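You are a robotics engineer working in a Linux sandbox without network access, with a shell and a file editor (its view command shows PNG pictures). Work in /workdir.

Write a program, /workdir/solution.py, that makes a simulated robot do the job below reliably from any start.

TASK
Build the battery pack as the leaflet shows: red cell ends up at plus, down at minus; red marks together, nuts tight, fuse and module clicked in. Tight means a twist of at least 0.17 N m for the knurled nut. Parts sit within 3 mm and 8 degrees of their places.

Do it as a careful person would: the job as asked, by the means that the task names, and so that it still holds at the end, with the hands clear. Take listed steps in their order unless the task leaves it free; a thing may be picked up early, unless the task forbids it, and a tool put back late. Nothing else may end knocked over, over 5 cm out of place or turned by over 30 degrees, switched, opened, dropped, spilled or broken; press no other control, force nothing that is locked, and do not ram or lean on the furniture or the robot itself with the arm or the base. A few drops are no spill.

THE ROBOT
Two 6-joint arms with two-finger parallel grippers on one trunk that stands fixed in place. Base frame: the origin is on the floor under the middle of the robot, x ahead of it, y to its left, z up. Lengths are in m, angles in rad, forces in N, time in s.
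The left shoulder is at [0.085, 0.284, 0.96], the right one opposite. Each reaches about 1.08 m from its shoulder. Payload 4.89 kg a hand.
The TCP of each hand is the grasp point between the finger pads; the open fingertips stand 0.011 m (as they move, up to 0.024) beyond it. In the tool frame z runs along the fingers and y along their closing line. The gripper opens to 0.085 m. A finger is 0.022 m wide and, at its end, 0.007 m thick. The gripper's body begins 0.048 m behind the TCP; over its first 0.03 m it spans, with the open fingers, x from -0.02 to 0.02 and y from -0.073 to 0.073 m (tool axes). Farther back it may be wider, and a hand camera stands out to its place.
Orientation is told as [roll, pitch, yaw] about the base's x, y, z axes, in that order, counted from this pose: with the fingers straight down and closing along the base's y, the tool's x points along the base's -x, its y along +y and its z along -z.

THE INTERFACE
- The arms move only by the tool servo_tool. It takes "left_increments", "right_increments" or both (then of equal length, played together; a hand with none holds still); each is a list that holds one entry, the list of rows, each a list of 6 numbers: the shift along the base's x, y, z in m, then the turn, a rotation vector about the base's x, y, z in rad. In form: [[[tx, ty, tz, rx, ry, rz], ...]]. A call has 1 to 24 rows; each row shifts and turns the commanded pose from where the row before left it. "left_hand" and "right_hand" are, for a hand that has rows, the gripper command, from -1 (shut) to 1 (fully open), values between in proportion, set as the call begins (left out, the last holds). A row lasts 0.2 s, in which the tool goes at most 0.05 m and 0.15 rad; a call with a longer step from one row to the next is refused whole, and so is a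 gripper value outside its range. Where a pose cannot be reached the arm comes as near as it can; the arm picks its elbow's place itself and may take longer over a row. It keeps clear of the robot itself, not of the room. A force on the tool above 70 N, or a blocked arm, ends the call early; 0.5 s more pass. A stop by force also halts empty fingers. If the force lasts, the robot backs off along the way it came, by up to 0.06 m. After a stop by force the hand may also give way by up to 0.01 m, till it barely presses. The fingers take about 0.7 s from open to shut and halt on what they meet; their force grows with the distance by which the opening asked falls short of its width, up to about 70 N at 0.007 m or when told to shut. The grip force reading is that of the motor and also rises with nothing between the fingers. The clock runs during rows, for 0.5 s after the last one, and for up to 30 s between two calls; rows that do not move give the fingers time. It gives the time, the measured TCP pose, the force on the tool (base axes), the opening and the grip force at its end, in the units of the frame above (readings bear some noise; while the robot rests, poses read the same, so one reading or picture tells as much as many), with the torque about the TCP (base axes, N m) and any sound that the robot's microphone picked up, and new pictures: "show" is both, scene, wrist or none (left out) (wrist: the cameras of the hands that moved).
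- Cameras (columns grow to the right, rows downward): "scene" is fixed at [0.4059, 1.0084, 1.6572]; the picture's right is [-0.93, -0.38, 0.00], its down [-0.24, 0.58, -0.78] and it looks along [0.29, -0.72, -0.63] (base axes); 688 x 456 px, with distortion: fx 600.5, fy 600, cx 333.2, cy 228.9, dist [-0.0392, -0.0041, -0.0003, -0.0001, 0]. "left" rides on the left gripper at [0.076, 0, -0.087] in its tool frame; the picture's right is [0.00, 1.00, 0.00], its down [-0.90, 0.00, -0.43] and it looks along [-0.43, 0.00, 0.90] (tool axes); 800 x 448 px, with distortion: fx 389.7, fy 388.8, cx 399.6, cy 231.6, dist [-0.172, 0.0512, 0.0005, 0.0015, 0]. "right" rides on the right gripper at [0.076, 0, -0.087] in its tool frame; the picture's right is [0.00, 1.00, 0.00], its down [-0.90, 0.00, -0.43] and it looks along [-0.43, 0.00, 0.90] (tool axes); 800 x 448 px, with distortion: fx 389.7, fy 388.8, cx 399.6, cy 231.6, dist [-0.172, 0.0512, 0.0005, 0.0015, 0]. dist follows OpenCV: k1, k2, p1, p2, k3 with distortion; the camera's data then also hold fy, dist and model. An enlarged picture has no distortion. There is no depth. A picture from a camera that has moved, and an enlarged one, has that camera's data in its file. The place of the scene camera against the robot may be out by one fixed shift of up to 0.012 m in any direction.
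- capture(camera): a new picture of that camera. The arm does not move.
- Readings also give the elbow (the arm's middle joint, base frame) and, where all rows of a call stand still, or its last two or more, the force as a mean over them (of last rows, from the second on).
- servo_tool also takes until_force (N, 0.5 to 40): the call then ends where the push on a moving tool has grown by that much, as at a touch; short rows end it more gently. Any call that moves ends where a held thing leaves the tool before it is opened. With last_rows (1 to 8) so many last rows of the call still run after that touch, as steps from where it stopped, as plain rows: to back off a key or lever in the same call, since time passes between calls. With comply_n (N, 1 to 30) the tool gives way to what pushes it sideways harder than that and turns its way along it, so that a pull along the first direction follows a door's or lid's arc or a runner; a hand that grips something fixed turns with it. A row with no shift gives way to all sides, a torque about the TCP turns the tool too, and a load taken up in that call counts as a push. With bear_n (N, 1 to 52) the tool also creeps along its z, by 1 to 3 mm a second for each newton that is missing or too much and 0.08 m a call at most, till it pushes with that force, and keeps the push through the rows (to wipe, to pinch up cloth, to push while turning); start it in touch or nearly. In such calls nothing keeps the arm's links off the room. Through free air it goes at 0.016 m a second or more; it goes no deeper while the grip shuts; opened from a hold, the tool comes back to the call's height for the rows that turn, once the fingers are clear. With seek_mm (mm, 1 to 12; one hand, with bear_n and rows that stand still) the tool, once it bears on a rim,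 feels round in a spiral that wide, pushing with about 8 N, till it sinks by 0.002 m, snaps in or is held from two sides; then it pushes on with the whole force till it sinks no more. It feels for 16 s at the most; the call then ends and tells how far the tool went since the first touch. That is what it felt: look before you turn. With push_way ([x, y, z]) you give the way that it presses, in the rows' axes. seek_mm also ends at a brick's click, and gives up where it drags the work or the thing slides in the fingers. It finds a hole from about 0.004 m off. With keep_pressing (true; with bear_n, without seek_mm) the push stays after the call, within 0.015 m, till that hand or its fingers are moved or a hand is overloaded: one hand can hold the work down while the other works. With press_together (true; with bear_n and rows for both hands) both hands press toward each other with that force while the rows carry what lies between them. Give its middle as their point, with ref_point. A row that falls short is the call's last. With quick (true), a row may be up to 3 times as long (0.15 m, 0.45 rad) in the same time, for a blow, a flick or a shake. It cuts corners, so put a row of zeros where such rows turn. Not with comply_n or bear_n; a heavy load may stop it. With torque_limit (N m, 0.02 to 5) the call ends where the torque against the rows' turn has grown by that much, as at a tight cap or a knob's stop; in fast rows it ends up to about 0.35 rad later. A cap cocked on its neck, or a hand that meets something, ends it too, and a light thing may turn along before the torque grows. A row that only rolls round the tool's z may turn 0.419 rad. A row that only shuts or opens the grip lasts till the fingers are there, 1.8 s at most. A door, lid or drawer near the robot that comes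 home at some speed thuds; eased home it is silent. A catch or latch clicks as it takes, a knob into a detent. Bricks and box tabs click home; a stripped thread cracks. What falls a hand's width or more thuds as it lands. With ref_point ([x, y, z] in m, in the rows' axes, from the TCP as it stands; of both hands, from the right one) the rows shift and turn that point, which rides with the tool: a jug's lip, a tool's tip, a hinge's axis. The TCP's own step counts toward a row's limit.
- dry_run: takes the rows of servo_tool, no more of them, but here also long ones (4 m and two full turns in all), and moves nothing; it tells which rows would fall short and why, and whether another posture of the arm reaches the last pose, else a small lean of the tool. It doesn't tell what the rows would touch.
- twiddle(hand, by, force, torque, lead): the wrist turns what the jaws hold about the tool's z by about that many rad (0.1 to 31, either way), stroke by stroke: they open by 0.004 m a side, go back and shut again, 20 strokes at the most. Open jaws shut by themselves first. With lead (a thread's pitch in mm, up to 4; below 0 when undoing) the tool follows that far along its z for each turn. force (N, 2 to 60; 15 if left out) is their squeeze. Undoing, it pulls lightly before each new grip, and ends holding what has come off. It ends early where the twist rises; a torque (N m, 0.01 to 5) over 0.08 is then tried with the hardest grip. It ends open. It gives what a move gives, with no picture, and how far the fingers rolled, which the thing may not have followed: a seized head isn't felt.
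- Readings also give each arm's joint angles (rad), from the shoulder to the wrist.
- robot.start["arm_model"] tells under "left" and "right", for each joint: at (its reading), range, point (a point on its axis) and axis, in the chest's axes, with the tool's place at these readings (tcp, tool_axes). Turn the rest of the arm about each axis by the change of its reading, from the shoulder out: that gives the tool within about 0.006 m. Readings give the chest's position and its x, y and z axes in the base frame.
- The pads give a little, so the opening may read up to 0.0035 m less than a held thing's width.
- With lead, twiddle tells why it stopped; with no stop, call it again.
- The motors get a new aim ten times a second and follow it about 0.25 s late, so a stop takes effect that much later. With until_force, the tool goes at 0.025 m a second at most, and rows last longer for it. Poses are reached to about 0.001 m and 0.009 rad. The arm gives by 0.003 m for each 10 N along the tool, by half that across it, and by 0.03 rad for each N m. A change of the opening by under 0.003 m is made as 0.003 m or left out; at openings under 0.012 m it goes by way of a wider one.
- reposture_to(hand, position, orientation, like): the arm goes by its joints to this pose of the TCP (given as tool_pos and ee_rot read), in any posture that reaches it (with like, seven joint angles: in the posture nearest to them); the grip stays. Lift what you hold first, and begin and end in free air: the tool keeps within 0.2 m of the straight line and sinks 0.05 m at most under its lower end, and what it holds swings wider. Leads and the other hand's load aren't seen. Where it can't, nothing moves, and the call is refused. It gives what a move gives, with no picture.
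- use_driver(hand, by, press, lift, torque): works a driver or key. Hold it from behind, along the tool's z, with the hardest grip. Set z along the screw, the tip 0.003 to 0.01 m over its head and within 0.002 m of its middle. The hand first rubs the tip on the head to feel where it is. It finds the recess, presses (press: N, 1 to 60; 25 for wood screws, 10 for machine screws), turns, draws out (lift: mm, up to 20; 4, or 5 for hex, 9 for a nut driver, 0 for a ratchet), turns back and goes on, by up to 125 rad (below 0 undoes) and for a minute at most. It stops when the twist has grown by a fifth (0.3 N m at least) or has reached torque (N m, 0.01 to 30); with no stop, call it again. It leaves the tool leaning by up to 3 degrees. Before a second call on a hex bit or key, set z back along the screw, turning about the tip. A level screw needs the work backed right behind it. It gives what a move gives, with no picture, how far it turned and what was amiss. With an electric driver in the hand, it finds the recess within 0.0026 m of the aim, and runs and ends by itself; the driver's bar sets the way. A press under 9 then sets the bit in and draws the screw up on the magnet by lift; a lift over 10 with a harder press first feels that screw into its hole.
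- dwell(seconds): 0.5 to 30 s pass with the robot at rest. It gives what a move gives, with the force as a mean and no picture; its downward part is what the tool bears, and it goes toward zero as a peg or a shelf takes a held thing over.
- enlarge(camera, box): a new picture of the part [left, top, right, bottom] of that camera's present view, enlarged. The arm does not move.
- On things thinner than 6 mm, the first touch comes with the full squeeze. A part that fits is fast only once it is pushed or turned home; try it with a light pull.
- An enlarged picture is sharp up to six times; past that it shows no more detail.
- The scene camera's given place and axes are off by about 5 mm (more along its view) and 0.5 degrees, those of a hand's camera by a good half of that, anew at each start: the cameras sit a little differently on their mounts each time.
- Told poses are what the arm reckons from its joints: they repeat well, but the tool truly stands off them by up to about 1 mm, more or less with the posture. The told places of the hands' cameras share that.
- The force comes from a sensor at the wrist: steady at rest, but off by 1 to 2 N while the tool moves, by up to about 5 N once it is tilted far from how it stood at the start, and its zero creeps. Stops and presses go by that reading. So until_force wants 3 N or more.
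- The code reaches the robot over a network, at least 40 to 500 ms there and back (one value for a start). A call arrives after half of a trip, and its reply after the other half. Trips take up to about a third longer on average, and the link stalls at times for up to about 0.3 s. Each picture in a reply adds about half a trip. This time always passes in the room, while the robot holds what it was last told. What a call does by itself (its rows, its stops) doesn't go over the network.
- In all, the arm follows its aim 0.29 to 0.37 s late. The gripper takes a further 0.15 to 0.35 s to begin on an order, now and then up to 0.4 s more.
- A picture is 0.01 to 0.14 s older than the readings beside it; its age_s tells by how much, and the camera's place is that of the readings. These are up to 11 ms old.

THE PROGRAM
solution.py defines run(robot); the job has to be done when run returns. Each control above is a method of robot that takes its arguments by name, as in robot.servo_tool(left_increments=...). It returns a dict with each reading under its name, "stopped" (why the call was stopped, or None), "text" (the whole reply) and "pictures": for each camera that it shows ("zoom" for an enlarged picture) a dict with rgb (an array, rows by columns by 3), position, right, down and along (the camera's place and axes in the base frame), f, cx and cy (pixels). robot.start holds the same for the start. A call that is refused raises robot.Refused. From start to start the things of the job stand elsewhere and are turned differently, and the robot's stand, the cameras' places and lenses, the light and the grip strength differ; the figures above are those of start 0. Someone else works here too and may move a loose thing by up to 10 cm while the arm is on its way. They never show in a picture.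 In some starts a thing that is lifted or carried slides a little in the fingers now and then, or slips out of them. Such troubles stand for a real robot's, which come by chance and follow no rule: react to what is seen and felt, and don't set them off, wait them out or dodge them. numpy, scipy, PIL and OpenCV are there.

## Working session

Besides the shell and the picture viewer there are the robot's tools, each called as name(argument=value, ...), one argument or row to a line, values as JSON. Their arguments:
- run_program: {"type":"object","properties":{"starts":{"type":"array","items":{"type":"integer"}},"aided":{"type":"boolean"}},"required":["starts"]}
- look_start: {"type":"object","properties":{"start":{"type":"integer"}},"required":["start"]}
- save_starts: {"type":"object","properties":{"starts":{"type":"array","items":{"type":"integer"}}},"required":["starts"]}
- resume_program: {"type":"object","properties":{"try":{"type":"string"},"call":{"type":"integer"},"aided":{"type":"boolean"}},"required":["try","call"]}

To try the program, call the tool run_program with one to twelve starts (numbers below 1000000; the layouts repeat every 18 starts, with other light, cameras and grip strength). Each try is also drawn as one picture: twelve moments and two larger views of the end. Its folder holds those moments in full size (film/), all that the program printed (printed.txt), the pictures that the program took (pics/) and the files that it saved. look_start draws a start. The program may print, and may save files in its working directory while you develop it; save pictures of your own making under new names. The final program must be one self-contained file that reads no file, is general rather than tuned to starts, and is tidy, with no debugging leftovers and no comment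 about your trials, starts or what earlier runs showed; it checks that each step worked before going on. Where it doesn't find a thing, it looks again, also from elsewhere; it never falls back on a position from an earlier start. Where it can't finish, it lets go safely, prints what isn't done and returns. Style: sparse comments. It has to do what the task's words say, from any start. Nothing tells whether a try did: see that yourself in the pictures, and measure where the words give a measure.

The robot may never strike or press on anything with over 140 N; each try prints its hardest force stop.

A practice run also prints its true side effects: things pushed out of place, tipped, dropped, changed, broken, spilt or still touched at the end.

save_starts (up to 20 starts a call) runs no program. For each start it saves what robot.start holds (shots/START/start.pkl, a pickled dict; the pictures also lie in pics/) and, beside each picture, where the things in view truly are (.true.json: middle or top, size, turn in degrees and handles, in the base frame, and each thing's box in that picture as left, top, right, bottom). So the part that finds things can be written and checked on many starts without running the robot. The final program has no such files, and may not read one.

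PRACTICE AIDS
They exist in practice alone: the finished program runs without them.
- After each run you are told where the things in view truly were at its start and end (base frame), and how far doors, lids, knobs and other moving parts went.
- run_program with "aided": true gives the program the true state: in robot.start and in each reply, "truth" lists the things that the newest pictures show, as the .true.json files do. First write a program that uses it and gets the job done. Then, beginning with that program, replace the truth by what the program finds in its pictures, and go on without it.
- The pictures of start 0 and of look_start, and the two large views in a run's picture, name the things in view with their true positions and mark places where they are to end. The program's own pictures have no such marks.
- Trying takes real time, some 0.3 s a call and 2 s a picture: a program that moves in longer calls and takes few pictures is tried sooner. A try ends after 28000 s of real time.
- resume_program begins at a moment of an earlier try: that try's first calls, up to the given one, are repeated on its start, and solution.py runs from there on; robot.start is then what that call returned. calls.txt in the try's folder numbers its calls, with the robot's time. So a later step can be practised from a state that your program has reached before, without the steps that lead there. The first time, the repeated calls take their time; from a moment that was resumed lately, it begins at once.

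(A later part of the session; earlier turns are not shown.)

```bash
cd /workdir && cat src/10_geometry.py src/20_parts.py src/25_holds.py
```

```text
"""Builds the battery pack: cells, sleeves, spacer, guards, contact plate, nuts, fuse and module."""
import functools
import itertools
from collections import namedtuple

import cv2
import numpy as np
from scipy import ndimage
from scipy.optimize import least_squares
from scipy.spatial import ConvexHull, cKDTree
from scipy.spatial.transform import Rotation

MM = 0.001
X, Y, Z = np.eye(3)
HANDS = ('left', 'right')


# ---------------------------------------------------------------- poses (4 x 4 matrices)

def unit(v):
    return v / np.linalg.norm(v)


def shift(x=0.0, y=0.0, z=0.0):
    T = np.eye(4)
    T[:3, 3] = x, y, z
    return T


def turn(axis, degrees):
    T = np.eye(4)
    T[:3, :3] = Rotation.from_rotvec(np.radians(degrees) * np.asarray(axis, float)).as_matrix()
    return T


def frame(origin, x, z):
    T = np.eye(4)
    T[:3, 2] = unit(z)
    T[:3, 1] = unit(np.cross(z, x))
    T[:3, 0] = np.cross(T[:3, 1], T[:3, 2])
    T[:3, 3] = origin
    return T


def inverse(T):
    out = np.eye(4)
    out[:3, :3] = T[:3, :3].T
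    out[:3, 3] = -T[:3, :3].T @ T[:3, 3]
    return out


def apply(T, points):
    return points @ T[:3, :3].T + T[:3, 3]


def nudge(T, step):
    """T shifted by step[:3] and turned about its own origin by step[3:], both in the outer axes."""
    out = T.copy()
    out[:3, :3] = Rotation.from_rotvec(step[3:]).as_matrix() @ T[:3, :3]
    out[:3, 3] += step[:3]
    return out


def between(A, B):
    return np.r_[B[:3, 3] - A[:3, 3], Rotation.from_matrix(B[:3, :3] @ A[:3, :3].T).as_rotvec()]


def distance(A, B):
    return np.linalg.norm(A[:3, 3] - B[:3, 3])


def angle(a, b):
    return np.degrees(np.arccos(np.clip(unit(a) @ unit(b), -1, 1)))


def heading(v):
    return np.degrees(np.arctan2(v[1], v[0]))


# ---------------------------------------------------------------- shapes (sizes in mm)

class Piece:
    """A convex solid, or a flat marking that shows from the side it faces."""

    def __init__(self, points, colour=None, facing=None):
        self.points = np.asarray(points, float) * MM
        self.colour, self.facing, self.planes = colour, facing, None
        self.centre = self.points.mean(0)
        self.radius = np.linalg.norm(self.points - self.centre, axis=1).max()
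        if facing is None:
            self.planes = np.unique(ConvexHull(self.points).equations.round(6), axis=0)

    def gap(self, points):
        return (points @ self.planes[:, :3].T + self.planes[:, 3]).max(-1)

    def hides(self, eye, points, slack=0.5 * MM):
        start = self.planes[:, :3] @ eye + self.planes[:, 3] + slack
        end = points @ self.planes[:, :3].T + self.planes[:, 3] + slack
        with np.errstate(divide='ignore', invalid='ignore'):
            cut = start / (start - end)
        enter = np.where((start > 0) & (end <= 0), cut, 0).max(1)
        leave = np.where((start <= 0) & (end > 0), cut, 1).min(1)
        return (enter < leave) & ~((start > 0) & (end > 0)).any(1)


def box(x, y, z, colour=None, bevel=0.0):
    corners = np.array(list(itertools.product(x, y, z)), float)
    inward = np.sign(corners.mean(0) - corners) * bevel
    return Piece(np.vstack([corners + inward * keep for keep in 1 - np.eye(3)]), colour)


def circle(x, y, radius, z, sides=28):
    a = np.arange(sides) * 2 * np.pi / sides
    return np.c_[x + radius * np.cos(a), y + radius * np.sin(a), np.full(sides, z)]


def rod(x, y, radius, z, colour=None, bevel=0.0, sides=28):
    rings = [(radius - bevel, z[0]), (radius, z[0] + bevel), (radius, z[1] - bevel), (radius - bevel, z[1])]
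    return Piece(np.vstack([circle(x, y, r, h, sides) for r, h in dict.fromkeys(rings)]), colour)


def disc(x, y, radius, z, colour, facing=Z):
    return Piece(circle(x, y, radius, z), colour, facing)


def patch(x, y, z, colour):
    return Piece([(a, b, z) for a in x for b in y], colour, Z)


def around(middle, half):
    return middle - half, middle + half


# ---------------------------------------------------------------- the kit (mm; the holder's top middle is the pack's origin)

MAT, TABLE = -28, -38
BOARD = (-179, 200), (-380, 380)
BENCH = (-195, 215), (-520, 560)
ROWS, COLUMNS, STUDS, SLOTS = (22, -22), (39, 13, -13, -39), (68, -68), (40, -40)
PLUS_COLUMNS = 39, -13


def surface(pieces, spacing=3 * MM):
    points = []
    for piece in pieces:
        if piece.planes is None:
            continue
        low, high = piece.points.min(0), piece.points.max(0)
        grid = np.stack(np.meshgrid(*[np.linspace(a, b, int((b - a) / spacing) + 2) for a, b in zip(low, high)]), -1).reshape(-1, 3)
        gap = piece.gap(grid)
        grid, gap = grid[np.abs(gap) < spacing * 0.6], gap[np.abs(gap) < spacing * 0.6]
        normal = piece.planes[(grid @ piece.planes[:, :3].T + piece.planes[:, 3]).argmax(1), :3]
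        points.append(grid - normal * gap[:, None])
    return np.vstack(points)


class Part:
    """pieces: its model. rests: how it may be found lying. settings: how it may be set down.
    probes: (colour, points) to find it by. twins: the turns that leave it looking the same."""

    def __init__(self, name, pieces, rests=(), settings=(), probes=(), twins=(np.eye(4),), round_=False):
        self.name, self.pieces, self.rests, self.settings = name, pieces, rests, settings
        self.twins, self.round = list(twins), round_
        self.probes = [(colour, np.array(points, float) * MM) for colour, points in probes]
        self.cloud = surface(pieces)
        self.corners = self.cloud[ConvexHull(self.cloud).vertices]
        self.radius = np.linalg.norm(self.cloud, axis=1).max()


def grid_of(x, y, z):
    return list(itertools.product(x, y, z))


def rest(height, tilt=0):
    return shift(z=height * MM) @ turn(Y, tilt)


def bored(radius, half, bore):
    ends = [(half, Z), (-half, -Z)]
    return ([rod(0, 0, radius, (-half, half), 'any', 0.8)] + [disc(0, 0, radius - 0.7, z, 'any', way) for z, way in ends]
            + [disc(0, 0, bore, z, 'dark', way) for z, way in ends])


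def holder_pieces():
    pieces = [box((-47, 47), (-82, 82), (MAT, 0)), patch((-47, 47), (-82, 82), 0, 'any'), patch((-38, -22), (61, 79), 0, 'red')]
    pieces += [rod(0, y, 3, (0, 60), sides=12) for y in STUDS]
    pieces += [patch(around(x, 1.75), (-50.2, 50.2), 0, 'dark') for x in SLOTS]
    pieces += [disc(x, y, 12, 0, 'dark') for x in ROWS for y in COLUMNS]
    pieces += [patch((-1.8, 1.8), around(y, 7.6), 0, 'light') for y in COLUMNS]
    return pieces + [patch(x, around(y, 1.8), 0, 'light') for y in PLUS_COLUMNS for x in ((-7.6, -1.8), (1.8, 7.6))]


def fitting_pieces():
    pieces = [rod(x, y, 15.8, (MAT, MAT + 12), sides=12) for x in (-70, -130) for y in (155, 210, 265, 320)]
    for y in (155, 215, 270, 320):
        pieces += [rod(-5, y, 7.8, (MAT, MAT + 4), sides=12), rod(-5, y, 2.4, (MAT, MAT + 14), sides=6)]
    pieces += [box((-136, -114), around(y, half), (MAT, MAT + 14)) for y, half in ((40, 20), (-40, 22))]
    pieces += [box((-38, 38), around(y, 4.5), (MAT, MAT + 10)) for y in (87, -87)]
    pieces += [box(around(x, 4.5), (-64, 64), (MAT, MAT + 10)) for x in (52, -52)]
    pieces += [box(x, around(y, 2), (MAT, MAT + 8)) for x in ((-35, 45), (-152, -72)) for y in (-205, -255)]
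    return pieces + [box((73, 87), around(y + d, 6), (MAT, MAT + 14)) for y in (-165, -295) for d in (-33, 33)]


def plate_pieces():
    pieces = [box((-47, 47), (-82, 82), (0, 5), 'green'), box((-14.2, 14.2), (-38, 38), (5, 20)),
              patch((-14.2, 14.2), (-38, 38), 20, 'any'), box((25, 41), (-75, -57), (5, 12.5), 'yellow', 1.5),
              patch((-40, -24), (59, 77), 5, 'red'), patch((-1.6, 1.6), around(21, 10.15), 20, 'dark'),
              patch((-2.55, 2.55), around(-19, 12.15), 20, 'dark')]
    return pieces + [patch(around(x, 8.1), around(y, 21.1), 5, 'orange') for x in (28, -28) for y in (26, -26)]


def spacer_pieces():
    pieces = [box((-37, 37), (-56, 56), (0, 6), 'blue'), box((-5, 5), (-34, 34), (6, 19.5), 'any', 1.5)]
    for side in (1, -1):
        pieces += [box((-13, 13), (side * 50, side * 80), (0, 6), 'blue'), rod(0, side * 68, 7.5, (6, 19.5), None, 1),
                   disc(0, side * 68, 3.5, 19.5, 'dark')]
    return pieces + [disc(x, y, 11.6, 5, 'any') for x in ROWS for y in COLUMNS]


HALF_TURN = np.eye(4), turn(Z, 180)
ROUND = [turn(Z, a) for a in range(0, 360, 15)]
ROUND_AND_OVER = ROUND + [T @ turn(X, 180) for T in ROUND]

FITTINGS = Part('fittings', fitting_pieces())
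HOLDER = Part('holder', holder_pieces(), [rest(-MAT)], (),
              [('red', grid_of((-34, -26), (65, 75), [0])), ('dark', grid_of((-34, 0, 34), (-75, -58, 56), [0])),
               ('light', grid_of([0], COLUMNS, [0]))])
CELL = Part('cell', [rod(0, 0, 10.7, (25.8, 34), 'red', 0.8), rod(0, 0, 10.7, (-25.8, 25.8), 'green'), rod(0, 0, 10.7, (-34.8, -25.8), 'any', 0.8),
                     disc(0, 0, 4, 35.2, 'light'), disc(0, 0, 7.8, -35.2, 'light', -Z)],
            [rest(35), rest(10.5, 90), rest(35, 180)], [rest(35), rest(10.5, 90), rest(35, 180)],
            [('cell', grid_of([0], [0], (20, 8, -8, -20))), ('red', circle(0, 0, 6.5, 32, 6))], ROUND, True)
SLEEVE = Part('sleeve', bored(7.5, 13, 3.7), [rest(13), rest(7.5, 90)], [rest(13), rest(7.5, 90)], (), ROUND_AND_OVER, True)
NUT = Part('nut', bored(11.5, 6, 3.2), [rest(6), rest(11.5, 90), rest(10, 22), rest(10, 42)], [rest(6), rest(11.5, 90)], (), ROUND_AND_OVER, True)
SPACER = Part('spacer', spacer_pieces(), [rest(6)], [rest(0)],
              [('blue', grid_of([0], (-76, -50, -25, 0, 25, 50, 76), [6]) + grid_of((-32, 32), (-52, -26, 0, 26, 52), [6])),
               ('not blue', grid_of((-22, 22), (-68, -39, -13, 13, 39, 68), [6]))], HALF_TURN)
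GUARD = Part('guard', [box((-1.5, 1.5), (-50, 50), (-35, 35), 'yellow')], [rest(38), rest(1.5, 90)], [rest(1.5, 90)],
             [('yellow', grid_of([0], (-45, -15, 15, 45), (-15, 8, 31))),
              ('not yellow', grid_of([0], (-56, 56), (-15, 8, 31)) + grid_of([0], (-30, 0, 30), (-42, 42)))],
             [A @ B for A in HALF_TURN for B in (np.eye(4), turn(X, 180))])
PLATE = Part('plate', plate_pieces(), [rest(7)], [rest(0)],
             [('green', grid_of((-42, -12, 12), (-76, -54), [5]) + grid_of((-12, 12, 42), (54, 76), [5]) + grid_of((-42, 42), (-25, 0, 25), [5])),
              ('orange', grid_of((-30, 30), (-42, -12, 12, 42), [5])), ('red', grid_of((-35, -29), (64, 72), [5]))])
FUSE = Part('fuse', [box((-4.75, 4.75), (-14.5, 14.5), (0, 21), 'orange', 1.5), box((-1.4, 1.4), (-10, 10), (-12, 0), 'any', 0.5)],
            [rest(4.75, 90)], [rest(4.75, 90)],
            [('orange', grid_of([0], (-11.5, 11.5), (3, 10.5, 18))), ('pale', grid_of([0], (-6, 0, 6), (-5, -9))),
             ('not orange', grid_of([0], (-20, 20), (4, 17)) + grid_of([0], (-9, 9), (-6, 26)))])
MODULE = Part('module', [box((-6, 6), (-17, 17), (8, 32), 'purple', 1.5), box((-5, 5), (-15, 15), (0, 8), 'any', 1.5),
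                         box((-2.35, 2.35), (-12, 12), (-12, 0), 'any', 0.5)],
              [rest(6, 90)], [rest(6, 90)],
              [('purple', grid_of([0], (-14, 14), (11, 20, 29))), ('pale', grid_of([0], (-8, 0, 8), (2, -8))),
               ('not purple', grid_of([0], (-23, 23), (12, 28)) + grid_of([0], (-10, 10), (1, 38)))])


# ---------------------------------------------------------------- the gripper

OPEN = 85


def fingertip(opening):
    return 0.0243 - 0.0572 * (1 - np.sqrt(1 - ((opening / 2 - 0.005) / 0.0572) ** 2))


def gripper_boxes(opening, shut_to=None):
    """Boxes (low and high corners, tool frame) round the hand while its opening goes to shut_to."""
    wide, narrow = opening / MM / 2, (opening if shut_to is None else shut_to) / MM / 2
    tip, back = fingertip(2 * narrow * MM) / MM, fingertip(opening) / MM
    finger = [(11, narrow, wide + 7, back - 38, tip), (8, narrow + 7, wide + 13, back - 38, tip - 5),
              (19.5, narrow, wide + 14, back - 52, tip - 38), (14, narrow + 13, wide + 31, back - 56, tip - 37),
              (19.5, 0.75 * narrow, max(wide + 32, 50), back - 70, tip - 54)]
    boxes = [((-x, min(s * a, s * b), z0), (x, max(s * a, s * b), z1)) for x, a, b, z0, z1 in finger for s in (1, -1)]
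    boxes += [((-20, -64 - wide / 4, -100), (20, 64 + wide / 4, -48)), ((-38, -38, -170), (38, 38, -98)),
              ((-58, -17, -121), (-30, 17, -83)), ((30, -15, -126), (100, 15, -80))]
    return np.array(boxes) * MM


def finger_pieces(opening):
    return [box(*(corners / MM + [[-1], [1]]).T) for corners in gripper_boxes(opening)[:10]]


@functools.cache
def hand_cloud(opening, shut_to):
    boxes = gripper_boxes(opening * MM, shut_to * MM)
    points = [surface([box(*(corners / MM).T)], 4 * MM) for corners in boxes]
    return np.vstack(points).astype(np.float32)


class Hold:
    """A way to hold a part: the tool's pose in its frame, leaning about the closing line."""

    def __init__(self, width, lean, x, z, cost=0.0, over=False, about=np.eye(4), passing=False):
        self.width, self.lean, self.passing = width, lean, passing
        self.cost = cost + (lean / 60) ** 2 * (not passing)
        self.pose = (about @ shift(x * MM, 0, z * MM) @ turn(Y, 180 - lean) @ turn(Z, 180 * over)
                     @ shift(z=-fingertip(width * MM)))


def leaning_holds(width, leans, low, half=np.inf, cost=0.0, about=np.eye(4)):
    """Holds whose pads reach down to low along the part's axis, and less than half past that axis."""
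    holds = []
    for lean in leans:
        sin, cos = np.sin(np.radians(lean)), np.cos(np.radians(lean))
        x = 6 * sin if lean < 40 else min(6 * sin, half - 1.3 - 11 * cos)
        holds += [Hold(width, lean, x, low + 11 * abs(sin), cost, over, about) for over in (False, True)]
    return holds


def side_holds(width, x, heights, cost=1.0, passing=False):
    return [Hold(width, 90, x, z, cost + abs(z) / 50, over, passing=passing) for z in heights for over in (False, True)]


def blade_holds(width, half, middle):
    holds = side_holds(width, half - 1.3, [middle - 3])
    for lean, over in itertools.product((30, 45, 60), (False, True)):
        sin, cos = np.sin(np.radians(lean)), np.cos(np.radians(lean))
        holds.append(Hold(width, lean, half - 1.1 - 11 * cos, middle + (lean - 45) / 5 - 11 * sin, 0, over))
    return holds


ACROSS, FLIPPED = turn(Z, 90), turn(X, 180)
LEANS = 0, 15, 30, 45, 60
HOLDS = {
    CELL: (leaning_holds(21, LEANS, 15, 10.5) + leaning_holds(21, LEANS, 15, 10.5, about=FLIPPED)
           + side_holds(21, 6, [0], passing=True) + side_holds(21, 6, [-23, 23])),
    SLEEVE: leaning_holds(15, LEANS[:2], -2, 7.5) + leaning_holds(15, LEANS[2:], -7, 7.5) + side_holds(15, 5, [0]),
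    NUT: leaning_holds(23, [0], -3.5) + leaning_holds(23, LEANS[1:], -4.8, 11.5) + side_holds(23, 6, [0]),
    SPACER: leaning_holds(74, LEANS[:3], -3, about=ACROSS) + leaning_holds(10, LEANS[:4], 9, cost=1, about=ACROSS),
    GUARD: (leaning_holds(3, LEANS[:4], 22, about=ACROSS)
            + [Hold(70, 0, y, 0.5, 1, over, turn(Y, 90) @ ACROSS, True) for y in (-32, 32) for over in (False, True)]),
    PLATE: leaning_holds(28.4, (0, 15, -15, 30, -30, 45, -45), 7, about=ACROSS),
    FUSE: blade_holds(29, 4.75, 13),
    MODULE: blade_holds(34, 6, 25),
}
```

```bash
cd /workdir && cat src/30_vision.py
```

```text
# ---------------------------------------------------------------- pictures and model fitting

CONTRAST = {name: np.array(weights, np.float32) for name, weights in {
    'light': (.33, .33, .33), 'dark': (-.33, -.33, -.33), 'red': (.8, -.6, -.2), 'green': (-.7, 1, -.3),
    'blue': (-.9, 0, .9), 'yellow': (.4, .4, -.8), 'orange': (.8, -.2, -.6), 'purple': (.3, -.9, .6)}.items()}


class View:
    def __init__(self, picture, correction=np.eye(4), blockers=()):
        self.rgb = np.ascontiguousarray(picture['rgb'])
        self.told = frame(picture['position'], picture['right'], picture['along'])
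        self.pose = self.told @ correction
        self.focal = np.array([picture['f'], picture.get('fy', picture['f'])])
        self.middle = np.array([picture['cx'], picture['cy']])
        self.dist = np.array(picture.get('dist', np.zeros(5)), float)
        self.size = np.array(self.rgb.shape[1::-1])
        self.blockers = list(blockers)
        self.smooth = cv2.GaussianBlur(self.rgb.astype(np.float32), (0, 0), 0.8)
        self.maps = {}

    @property
    def eye(self):
        return self.pose[:3, 3]

    def project(self, points, pose=None):
        local = apply(inverse(self.pose if pose is None else pose), points)
        depth = np.maximum(local[..., 2], 1e-3)
        x, y = local[..., 0] / depth, local[..., 1] / depth
        k1, k2, p1, p2, k3 = self.dist
        r2 = np.minimum(x * x + y * y, 4.0)
        gain = 1 + r2 * (k1 + r2 * (k2 + r2 * k3))
        return self.middle + self.focal * np.stack([x * gain + 2 * p1 * x * y + p2 * (r2 + 2 * x * x),
                                                    y * gain + 2 * p2 * x * y + p1 * (r2 + 2 * y * y)], -1)

    def ray(self, pixel):
        wanted = (np.asarray(pixel, float) - self.middle) / self.focal
        xy = wanted
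        for _ in range(12):
            r2 = xy @ xy
            xy = wanted / (1 + r2 * (self.dist[0] + r2 * self.dist[1]))
        return unit(self.pose[:3, :3] @ np.r_[xy, 1])

    def on_level(self, pixel, z):
        ray = self.ray(pixel)
        return self.eye + ray * (z - self.eye[2]) / min(ray[2], -1e-3)

    def inside(self, pixels, border=2):
        return ((pixels >= border) & (pixels <= self.size - 1 - border)).all(-1)

    def pixel_size(self, point):
        return max((point - self.eye) @ self.pose[:3, 2], 1e-3) / self.focal[0]

    def shows(self, points, others=()):
        seen = self.inside(self.project(points))
        for pieces, pose in [*self.blockers, *others]:
            back = inverse(pose)
            seen &= ~hidden(pieces, apply(back, self.eye), apply(back, points))
        return seen


def sample(image, pixels):
    flat = pixels.reshape(-1, 2).astype(np.float32)
    count = len(flat)
    flat = np.resize(flat, (-(-count // 512), 512, 2))
    values = cv2.remap(image, flat, None, cv2.INTER_LINEAR, borderMode=cv2.BORDER_REPLICATE)
    return values.reshape(-1, *image.shape[2:])[:count].reshape(*pixels.shape[:-1], *image.shape[2:])


def hidden(pieces, eye, points):
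    out = np.zeros(len(points), bool)
    rays = points - eye
    rays /= np.linalg.norm(rays, axis=1, keepdims=True)
    for piece in pieces:
        if piece.planes is not None:
            to = piece.centre - eye
            near = ~out & (to @ to - (rays @ to) ** 2 < piece.radius ** 2)
            if near.any():
                out[near] = piece.hides(eye, points[near])
    return out


def outline(pieces, pose, view, others=()):
    """Visible contour points of a model in its own frame, with image normals and the piece of each."""
    eye = apply(inverse(pose), view.eye)
    scale = view.pixel_size(pose[:3, 3])
    found = []
    for index, piece in enumerate(pieces):
        if piece.colour is None or piece.facing is not None and unit(eye - piece.centre) @ piece.facing < 0.2:
            continue
        pixels = view.project(apply(pose, piece.points))
        ring = cv2.convexHull(pixels.astype(np.float32), returnPoints=False)[:, 0]
        after = np.roll(ring, -1)
        edges = pixels[after] - pixels[ring]
        lengths = np.linalg.norm(edges, axis=1) + 1e-9
        ends = np.cumsum(lengths)
        count = int(np.clip(ends[-1] * scale / (2 * MM), 12, 70))
        at = (np.arange(count) + 0.5) * ends[-1] / count
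        k = np.searchsorted(ends, at)
        share = (1 - (ends[k] - at) / lengths[k])[:, None]
        points = piece.points[ring[k]] * (1 - share) + piece.points[after[k]] * share
        normals = np.c_[edges[k, 1], -edges[k, 0]] / lengths[k, None]
        normals *= np.sign(((pixels[ring[k]] - pixels.mean(0)) * normals).sum(1, keepdims=True))
        found.append(np.c_[points, normals, np.full(count, index)])
    if not found:
        return np.zeros((0, 3)), np.zeros((0, 2)), np.zeros(0, int)
    found = np.vstack(found)
    found = found[view.shows(apply(pose, found[:, :3]), [(pieces, pose), *others])]
    return found[:, :3], found[:, 3:5], found[:, 5].astype(int)


def match(pieces, pose, view, reach, others=()):
    """Looks across the model's contours for the picture's edges, up to reach (m) away."""
    points, normals, index = outline(pieces, pose, view, others)
    if not len(points):
        return points, normals, np.zeros((0, 2)), np.zeros(0), index
    pixels = view.project(apply(pose, points))
    span = max(reach / view.pixel_size(pose[:3, 3]), 2.0)
    step = max(0.5, span / 14)
    steps = np.arange(-int(span / step) - 2, int(span / step) + 3) * step
    along = normals[:, ::-1] * [1, -1]
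    lines = pixels[:, None] + normals[:, None] * steps[:, None]
    profile = sum(sample(view.smooth, lines + side * along[:, None]) for side in (-1.5, 0, 1.5)) / 3
    fall = (profile[:, :-2] - profile[:, 2:]) / (2 * step) ** 0.5
    strength = np.linalg.norm(fall, axis=2) / 1.7
    for i in np.unique(index):
        if pieces[i].colour in CONTRAST:
            mine = index == i
            strength[mine] = np.sqrt(np.maximum(fall[mine] @ CONTRAST[pieces[i].colour], 0) * strength[mine])
    inner = strength[:, 1:-1]
    peak = (inner >= strength[:, :-2]) & (inner >= strength[:, 2:])
    best = (peak * np.sqrt(inner) * np.exp(-0.7 * (steps[2:-2] / span) ** 2)).argmax(1) + 1
    rows = np.arange(len(best))
    before, top, after = (strength[rows, best + k] for k in (-1, 0, 1))
    offset = steps[best + 1] + step * np.clip((before - after) / np.minimum(2 * (before - 2 * top + after), -1e-6), -.5, .5)
    weight = np.clip((top - 1.5) / 4, 0, 1) * peak[rows, best - 1]
    return points, normals, pixels + normals * offset[:, None], weight, index


def misses(pose, view, found, camera=None):
    points, normals, edges = found[:3]
    return ((view.project(apply(pose, points), camera) - edges) * normals).sum(1) * view.pixel_size(pose[:3, 3])


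def fit(pieces, guess, views, spread, reach=4 * MM, axes=np.eye(3), others=()):
    """Refines a pose on the pictures' edges. spread: its doubt along and about the axes (mm, degrees).

    Gives the pose and the share of the contour that the pictures bear out."""
    basis = np.kron(np.eye(2), axes) * np.r_[np.array(spread[:3]) * MM, np.radians(spread[3:])]
    state = np.zeros(6)
    fine = max((0.3 if len(views) == 1 else 0.5) * MM, 0.8 * np.mean([view.pixel_size(guess[:3, 3]) for view in views]))
    for width in np.geomspace(max(reach, 2 * fine), 2 * fine, 5):
        pose = nudge(guess, basis @ state)
        found = [match(pieces, pose, view, width, others) for view in views]
        weight = np.concatenate([f[3] for f in found])
        if weight.sum() < 6:
            return guess, 0.0

        def errors(s):
            moved = nudge(guess, basis @ s)
            return np.concatenate([misses(moved, view, f) for view, f in zip(views, found)])

        error = errors(state)
        slope = np.stack([(errors(state + 1e-3 * e) - error) / 1e-3 for e in np.eye(6)], 1)
        change = np.zeros(6)
        for soft in np.geomspace(0.6 * width, max(0.15 * width, fine / 2), 6):
            w = weight / (1 + ((error + slope @ change) / soft) ** 2) ** 2 / (4 * fine + soft) ** 2
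            change = -np.linalg.solve(slope.T * w @ slope + np.eye(6), slope.T * w @ error + state)
        state += change
    return nudge(guess, basis @ state), float(np.mean(weight * (np.abs(errors(state)) < fine * 1.3)))
```

```bash
cd /workdir && cat src/35_find.py src/38_reach.py
```

```text
# ---------------------------------------------------------------- finding things

HUES = {'red': (-2, 13, 0.42), 'orange': (24, 13, 0.5), 'yellow': (50, 11, 0.55), 'green': (135, 36, 0.26),
        'blue': (222, 16, 0.55), 'purple': (268, 26, 0.27)}


def ramp(values, middle, width):
    return np.clip((values - middle) / width + 0.5, 0, 1)


def colour_map(view, colour):
    if colour not in view.maps:
        if colour.startswith('not '):
            result = 1 - colour_map(view, colour[4:])
        elif colour == 'cell':
            result = cv2.morphologyEx(np.maximum(colour_map(view, 'green'), colour_map(view, 'red')), cv2.MORPH_CLOSE, np.ones((7, 7)))
        else:
            hue, saturation, value = cv2.split(cv2.cvtColor(view.smooth / 255, cv2.COLOR_RGB2HSV))
            if colour in HUES:
                middle, half, least = HUES[colour]
                result = ramp(-np.abs((hue - middle + 180) % 360 - 180), -half, 6) * ramp(saturation, least, 0.14) * ramp(value, 0.14, 0.08)
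            elif colour == 'dark':
                result = ramp(-value, -0.45, 0.15) * ramp(-saturation * value, -0.13, 0.06)
            else:
                result = ramp(value, 0.5, 0.25) * ramp(-saturation, -0.16 if colour == 'pale' else -0.25, 0.1)
        view.maps[colour] = result.astype(np.float32)
    return view.maps[colour]


def uncovered(view, things, margin=3):
    """1 where the picture shows none of these things, nor the fingers."""
    free = np.ones(view.rgb.shape[:2], np.uint8)
    for pieces, pose in [*view.blockers, *things]:
        for piece in pieces:
            points = apply(pose, piece.points)
            points = points[(points - view.eye) @ view.pose[:3, 2] > 0.01]
            if piece.planes is not None and len(points) > 2:
                cv2.fillConvexPoly(free, cv2.convexHull(np.clip(view.project(points), -4000, 4000).astype(np.int32)), 0)
    return cv2.erode(free, np.ones((2 * margin + 1,) * 2, np.uint8)).astype(np.float32)


def level_at(pack, point):
    x, y, _ = np.moveaxis(apply(inverse(pack), point) / MM, -1, 0)
    on_board = (x > BOARD[0][0]) & (x < BOARD[0][1]) & (y > BOARD[1][0]) & (y < BOARD[1][1])
    return pack[2, 3] + np.where(on_board, MAT, TABLE) * MM


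class Survey:
    """Pictures of a stretch of the bench, laid over each other on a level grid."""

    def __init__(self, views, ground, step, known=()):
        self.views, self.ground, self.step = views, ground, step
        self.across = unit(ground[1, 0] - ground[0, 0]), unit(ground[0, 1] - ground[0, 0])
        self.free = [uncovered(view, known) for view in views]
        self.layers = {}

    @classmethod
    def over(cls, views, pack, xs, ys, step, known=()):
        x, y = np.meshgrid(np.arange(*xs, step), np.arange(*ys, step), indexing='ij')
        ground = apply(pack, np.stack([x, y, 0 * x], -1))
        ground[..., 2] = level_at(pack, ground)
        return cls(views, ground, step, known)

    def sights(self, height):
        if height not in self.layers:
            points = self.ground + Z * height
            self.layers[height] = []
            for view, free in zip(self.views, self.free):
                pixels = view.project(points).astype(np.float32)
                to = points - view.eye
                weight = view.inside(pixels) * sample(free, pixels) * (to[..., 2] ** 2 / (to ** 2).sum(-1)) ** 2
                self.layers[height].append((view, pixels, weight.astype(np.float32)))
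        return self.layers[height]

    def layer(self, colour, height):
        height = round(height / (4 * MM)) * 4 * MM
        if (colour, height) not in self.layers:
            sights = self.sights(height)
            total = sum(weight for _, _, weight in sights)
            self.layers[colour, height] = sum(sample(colour_map(view, colour), at) * weight for view, at, weight in sights) / (total + 0.02)
        return self.layers[colour, height]

    def proposals(self, part, count):
        """The likeliest poses of a coloured part, the best for each spot and way of lying."""
        found = []
        for lie in part.rests:
            upright = abs(lie[2, 2]) > 0.9
            first = apply(lie, part.probes[0][1])
            spots = np.argwhere(ndimage.maximum_filter(self.layer(part.probes[0][0], first[:, 2].mean()) > 0.4,
                                                       2 * int(np.hypot(*first.T[:2]).min() / self.step) + 5))
            if not len(spots):
                continue
            yaws = [0] if part.round and upright else range(0, 360, 6 if part.radius > 0.05 else 12)
            scores = np.ones((len(yaws), len(spots)))
            for row, yaw in zip(scores, yaws):
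                for colour, points in part.probes:
                    total = 0
                    for point in apply(turn(Z, yaw) @ lie, points):
                        at = np.clip(spots + np.rint([point @ way / self.step for way in self.across]).astype(int), 0, np.array(self.ground.shape[:2]) - 1)
                        total = total + self.layer(colour, point[2])[at[:, 0], at[:, 1]]
                    row *= 0.1 + 0.9 * total / len(points)
            best = scores.max(0) ** (2 / len(part.probes))
            for _ in range(count):
                k = best.argmax()
                if best[k] < 0.3:
                    break
                found.append((best[k], shift(*self.ground[tuple(spots[k])]) @ turn(Z, yaws[scores[:, k].argmax()]) @ lie))
                best[np.linalg.norm(spots - spots[k], axis=1) * self.step < max(0.5 * part.radius, 0.016)] = 0
        return sorted(found, key=lambda entry: -entry[0])

    def oddities(self, count):
        """Spots with sharp, curved edges that no known thing accounts for, in each picture that shows them."""
        energy = []
        for view, free in zip(self.views, self.free):
            picture = np.log(view.smooth + 60)
            sharp = picture - cv2.GaussianBlur(picture, (0, 0), 3)
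            du, dv = (np.clip(cv2.Sobel(sharp, -1, *order) / 8, -0.04, 0.04) * free[..., None] for order in ((1, 0), (0, 1)))
            width = 5 * MM / view.pixel_size(view.on_level(view.middle, self.ground[0, 0, 2]))
            uu, uv, vv = (cv2.GaussianBlur((a * b).mean(2), (0, 0), width) for a, b in ((du, du), (du, dv), (dv, dv)))
            energy.append(np.maximum((uu + vv) / 2 - np.hypot((uu - vv) / 2, uv), 0) ** 0.25)
        odd = 0
        for height in (8 * MM, 20 * MM):
            sights = self.sights(height)
            total = sum(sample(e, at) * weight for e, (_, at, weight) in zip(energy, sights))
            odd = np.maximum(odd, 100 * (total / (sum(weight for _, _, weight in sights) + 0.1)) ** 2)
        odd = ndimage.gaussian_filter(odd, 3 * MM / self.step)
        peaks = np.argwhere((odd == ndimage.maximum_filter(odd, int(20 * MM / self.step))) & (odd > 0.1))
        peaks = sorted(peaks, key=lambda at: -odd[tuple(at)])[:count]
        return [(odd[tuple(at)], self.ground[tuple(at)]) for at in peaks]


def best_views(views, point, count, others=()):
    near = point + np.array([[0, 0, 0], [8, 8, 0], [8, -8, 0], [-8, 8, 0], [-8, -8, 0]]) * MM
    worth = [view.shows(near, others).mean() ** 2 * unit(view.eye - point)[2] / view.pixel_size(point) for view in views]
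    return [views[k] for k in np.argsort(worth)[::-1][:count] if worth[k] > 0.3 * max(worth) > 0]


def coloured(part, pose, views, others=()):
    """The share of the part's coloured contour that has the right colour on its inner side."""
    shares = {}
    for view in views:
        points, normals, index = outline(part.pieces, pose, view, others)
        for i in np.unique(index):
            if part.pieces[i].colour in HUES:
                pixels = view.project(apply(pose, points[index == i])) - normals[index == i] * 2 * MM / view.pixel_size(pose[:3, 3])
                shares.setdefault(part.pieces[i].colour, []).extend(sample(colour_map(view, part.pieces[i].colour), pixels))
    return np.mean([np.mean(values) for values in shares.values()]) if shares else 0.0


def nearby(things, point, reach=0.16):
    return [(pieces, pose) for pieces, pose in things if np.linalg.norm(pose[:3, 3] - point) < reach or len(pieces) > 30]


def recognise(part, survey, count, known=()):
    """Up to count poses of a coloured part that the pictures bear out."""
    tried = []
    for likeness, guess in survey.proposals(part, count + 3):
        if any(worth > 0.6 and overlap(part, guess, part, pose) for worth, pose in tried):
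            continue
        others = nearby(known, guess[:3, 3])
        views = best_views(survey.views, guess[:3, 3], 3, others)
        if views:
            pose, quality = fit(part.pieces, guess, views, (5, 5, 3, 3, 3, 10), 5 * MM, others=others)
            tried.append((np.sqrt(quality * coloured(part, pose, views, others)), pose))
    kept = []
    for worth, pose in sorted(tried, key=lambda entry: -entry[0]):
        if worth > 0.45 and not any(overlap(part, pose, part, other) for _, other in kept):
            kept.append((worth, pose))
    return kept[:count]


def overlap(part, pose, other, other_pose, depth=1.2 * MM):
    if distance(pose, other_pose) > part.radius + other.radius:
        return False
    points = apply(inverse(other_pose) @ pose, np.vstack([part.cloud, part.cloud * 0.5]))
    return distance(pose, other_pose) < 0.012 or any(piece.planes is not None and piece.gap(points).min() < -depth for piece in other.pieces)


def edge_field(view, point):
    """For each pixel the cosine and sine of twice its edge's direction; zero where there is no edge."""
    width = max(round(0.7 * MM / view.pixel_size(point)), 1)
    if width not in view.maps:
        picture = cv2.GaussianBlur(view.smooth, (0, 0), 0.8 * np.sqrt(width ** 2 - 0.99))
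        du, dv = (cv2.Sobel(picture, -1, *order) * width / 8 for order in ((1, 0), (0, 1)))
        uu, uv, vv = ((a * b).mean(2) for a, b in ((du, du), (du, dv), (dv, dv)))
        usual = cv2.blur(uu + vv, (6 * width + 1,) * 2)
        view.maps[width] = np.dstack([uu - vv, 2 * uv]) / (0.5 * (uu + vv) + usual + 8)[..., None]
    return view.maps[width]


def scan(pieces, guess, views, offsets, others=()):
    """The offset of the guess at which its contours lie best on the pictures' edges: (score, pose)."""
    scores, count = np.zeros(len(offsets)), 20
    for view in views:
        points, normals, _ = outline(pieces, guess, view, others)
        if len(points):
            moves = view.project(guess[:3, 3] + offsets) - view.project(guess[:3, 3])
            field = sample(edge_field(view, guess[:3, 3]), view.project(apply(guess, points)) + moves[:, None])
            scores += field[..., 0] @ (normals[:, 0] ** 2 - normals[:, 1] ** 2) + field[..., 1] @ (2 * normals[:, 0] * normals[:, 1])
            count += len(points)
    return scores.max() / count, shift(*offsets[scores.argmax()]) @ guess


def identify(ground, views, parts, others=()):
    """Which of the plain round parts lies at this spot, and how: (quality, part, pose)."""
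    tried = []
    for part in parts:
        for lie in part.rests:
            tilt = angle(lie[:3, 2], Z)
            yaws = range(0, 1 if tilt < 1 else 180 if tilt > 89 else 360, 15 if tilt > 89 else 30)
            across = np.arange(-1, 1.01, 0.125) * max(10 * MM, 1.1 * lie[2, 3] if tilt < 89 else part.radius)
            offsets = np.array(grid_of(across, across, np.array((-2, 1, 4) if tilt > 89 else (0, 2) if tilt < 1 else (-7, -3, 1, 5)) * MM))
            scanned = [scan(part.pieces, shift(*ground) @ turn(Z, yaw) @ lie, views, offsets, others) for yaw in yaws]
            for _, guess in sorted(scanned, key=lambda entry: -entry[0])[:2]:
                pose, quality = fit(part.pieces, guess, views, (3, 3, 3, 10, 10, 10), 2.5 * MM, others=others)
                tried.append((np.sqrt(quality * max(scan(part.pieces, pose, views, np.zeros((1, 3)), others)[0], 0)), part, pose))
    return max(tried, key=lambda entry: entry[0])


def calibrate(views, pack):
    """The camera's offset from its told place, from pictures of the holder: (offset, holder pose, quality)."""
    prior = np.r_[np.full(3, 3 * MM), np.full(3, 0.008), np.full(3, 0.02), 0.0002, 0.0002, 0.05]
    state = np.zeros(12)

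    def unpack(s):
        return nudge(np.eye(4), (s * prior)[:6]), nudge(pack, (s * prior)[6:])

    fitted = [fit(HOLDER.pieces, pack, [view], (6, 6, 4, 0.5, 0.5, 3), 8 * MM)[0] for view in views]
    for reach in (1.5 * MM, 1.2 * MM, 1.0 * MM):
        found = [match(HOLDER.pieces, pose, view, reach) for pose, view in zip(fitted, views)]

        def errors(s):
            offset, pose = unpack(s)
            return np.concatenate([misses(pose, view, f, view.told @ offset) * f[3] / MM for view, f in zip(views, found)] + [0.3 * s])

        state = least_squares(errors, state, loss='soft_l1', f_scale=0.3).x
        offset, pose = unpack(state)
        for view in views:
            view.pose = view.told @ offset
        fitted = [pose] * len(views)
    return offset, pose, float(np.mean(np.abs(errors(state)) < 0.5))


def plus_marks(pack, views):
    """The two columns of pockets whose mark has a cross bar."""
    def bar(y):
        points = apply(pack, np.array([(-5, y, 0), (5, y, 0)]) * MM)
        values = [sample(view.smooth, view.project(points)).mean(1)[view.shows(points, [(HOLDER.pieces, pack)])] for view in views]
        return np.median(np.concatenate(values))

    return sorted(COLUMNS, key=bar)[2:]


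# ---------------------------------------------------------------- reach and clearance

UPPER_ARM, FOREARM, WRIST_SIDE, WRIST_DROP, HAND_LENGTH = 0.425, 0.392, 0.134, 0.1, 0.242
JOINT_RANGE = np.array([[-2.967, -1.658, 0.035, -1.152, -2.967, -3.054], [2.967, 1.955, 2.862, 4.765, 2.967, 3.054]])
LINK_RADIUS = 0.058
BALL = np.array([unit(np.array(way, float)) for way in itertools.product((-1, 0, 1), repeat=3) if any(way)])


def pointing(position, yaw=0, lean=0):
    return shift(*position) @ turn(Z, yaw) @ turn(Y, 180 - lean)


def raised(pose, height):
    return shift(z=height) @ pose


def dot(a, b):
    return (a * b).sum(-1)


class Linkage:
    """The kinematics of one arm, elbow up. Takes stacks of poses and of joint angles."""

    def __init__(self, name):
        self.name = name
        self.side = 1 if name == 'left' else -1
        self.bias = np.zeros(3)

    @property
    def base(self):
        return np.array([0.06, 0.42 * self.side, 0.96]) + self.bias

    @staticmethod
    def plane(swing):
        cos, sin = np.cos(swing), np.sin(swing)
        return np.stack([cos, sin, 0 * cos], -1), np.stack([-sin, cos, 0 * cos], -1)

    def solve(self, poses):
        """The joint angles, and a cost that grows toward the arm's limits and is infinite beyond them."""
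        way = poses[..., :3, 2]
        wrist = poses[..., :3, 3] - HAND_LENGTH * way - self.base
        swing = np.arctan2(wrist[..., 1], wrist[..., 0])
        swing = swing + self.side * np.arcsin(WRIST_SIDE / np.maximum(np.hypot(wrist[..., 0], wrist[..., 1]), WRIST_SIDE))
        ahead, aside = self.plane(swing)
        bend = np.arcsin(np.clip(self.side * dot(way, aside), -1, 1))
        pitch = np.arctan2(-dot(way, ahead), -way[..., 2])
        link = np.cos(pitch)[..., None] * ahead - np.sin(pitch)[..., None] * Z
        end = wrist - WRIST_DROP * link
        span = np.linalg.norm(np.stack([dot(end, ahead), end[..., 2]]), axis=0)
        elbow = np.arccos(np.clip((span ** 2 - UPPER_ARM ** 2 - FOREARM ** 2) / (2 * UPPER_ARM * FOREARM), -1, 1))
        shoulder = np.arctan2(dot(end, ahead), end[..., 2]) - np.arctan2(FOREARM * np.sin(elbow), UPPER_ARM + FOREARM * np.cos(elbow))
        roll = np.arctan2(self.side * dot(np.cross(link, poses[..., :3, 0]), way), -dot(link, poses[..., :3, 0]))
        joints = np.stack([-self.side * swing, shoulder, elbow, shoulder + elbow - pitch, bend + np.pi / 2, roll], -1)
        slack = UPPER_ARM + FOREARM - span
        room = np.minimum(joints - JOINT_RANGE[0], JOINT_RANGE[1] - joints)[..., [0, 1, 3, 4, 5]].min(-1)
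        good = (slack > 0.003) & (room > 0.06) & (np.abs(bend) < 1.3)
        return joints, np.where(good, 0.008 / np.maximum(slack, 1e-3) + 0.04 / np.maximum(room, 1e-3) + 0.02 * roll ** 2, np.inf)

    def chain(self, joints):
        """The tool's pose, and the middles of balls that cover the forearm and the wrist."""
        swing, shoulder, elbow, wrist, bend, roll = np.moveaxis(joints[..., None], -2, 0)
        ahead, aside = self.plane(-self.side * swing[..., 0])
        pitch = shoulder + elbow - wrist
        start = self.base + UPPER_ARM * (np.sin(shoulder) * ahead + np.cos(shoulder) * Z)
        end = start + FOREARM * (np.sin(shoulder + elbow) * ahead + np.cos(shoulder + elbow) * Z)
        link = np.cos(pitch) * ahead - np.sin(pitch) * Z
        way = -np.sin(bend) * (np.sin(pitch) * ahead + np.cos(pitch) * Z) - self.side * np.cos(bend) * aside
        corner = end - self.side * WRIST_SIDE * aside
        hub = corner + WRIST_DROP * link
        x = -np.cos(roll) * link + self.side * np.sin(roll) * np.cross(way, link)
        poses = np.tile(np.eye(4), (*joints.shape[:-1], 1, 1))
        poses[..., :3, :] = np.stack([x, np.cross(way, x), way, hub + HAND_LENGTH * way], -1)
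        balls = [end + share * (start - end) for share in (0, 0.25, 0.5)] + [(end + corner) / 2, corner, hub, hub + 0.05 * way]
        return poses, np.stack(balls, -2)

    def within_reach(self, pose):
        for _ in range(60):
            if self.solve(pose)[1] < 1:
                break
            pose = shift(*0.006 * unit((self.base - pose[:3, 3]) * [1, 1, 0])) @ pose
        return pose


def skin(balls):
    return (balls[..., None, :] + LINK_RADIUS * BALL).reshape(-1, 3)


ROOM = [box((BENCH[0][0], 400), (-800, 800), (-60, TABLE)), box(*BOARD, (TABLE, MAT)), box((BENCH[0][1], 400), (-800, 800), (TABLE, 300)),
        box((BENCH[0][0], 400), (BENCH[1][1] + 80, 800), (TABLE, 300)), box((BENCH[0][0], 400), (-800, BENCH[1][0] - 80), (TABLE, 300))]
UNSEEN = [box(*BENCH, (TABLE, 60))]
TIGHT, ROOMY, WIDE = 1, 3, 14


class Terrain:
    """The heights of everything on the bench, on a millimetre grid, widened by a margin."""

    def __init__(self, pack, things):
        self.corner = pack[:2, 3] - (0.35, 0.75)
        heights = np.full((700, 1500), pack[2, 3] - 0.1, np.float32)
        solids = [apply(pose, piece.points) for pieces, pose in [(ROOM, pack), *things] for piece in pieces if piece.planes is not None]
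        for points in sorted(solids, key=lambda points: points[:, 2].max()):
            spots = np.rint((points[:, :2] - self.corner)[:, ::-1] / MM * 16).astype(np.int32)
            cv2.fillConvexPoly(heights, cv2.convexHull(spots), float(points[:, 2].max()), shift=4)
        self.maps = {margin: cv2.dilate(heights, cv2.getStructuringElement(cv2.MORPH_ELLIPSE, (2 * margin + 1,) * 2))
                     for margin in (TIGHT, ROOMY, WIDE)}

    def rise(self, points, margin):
        """How far the points must go up to be clear; below zero, how far they may come down."""
        spots = np.clip(((points[:, :2] - self.corner) / MM + 0.5).astype(int), 0, (699, 1499))
        return float((self.maps[margin][spots[:, 0], spots[:, 1]] - points[:, 2]).max())
```

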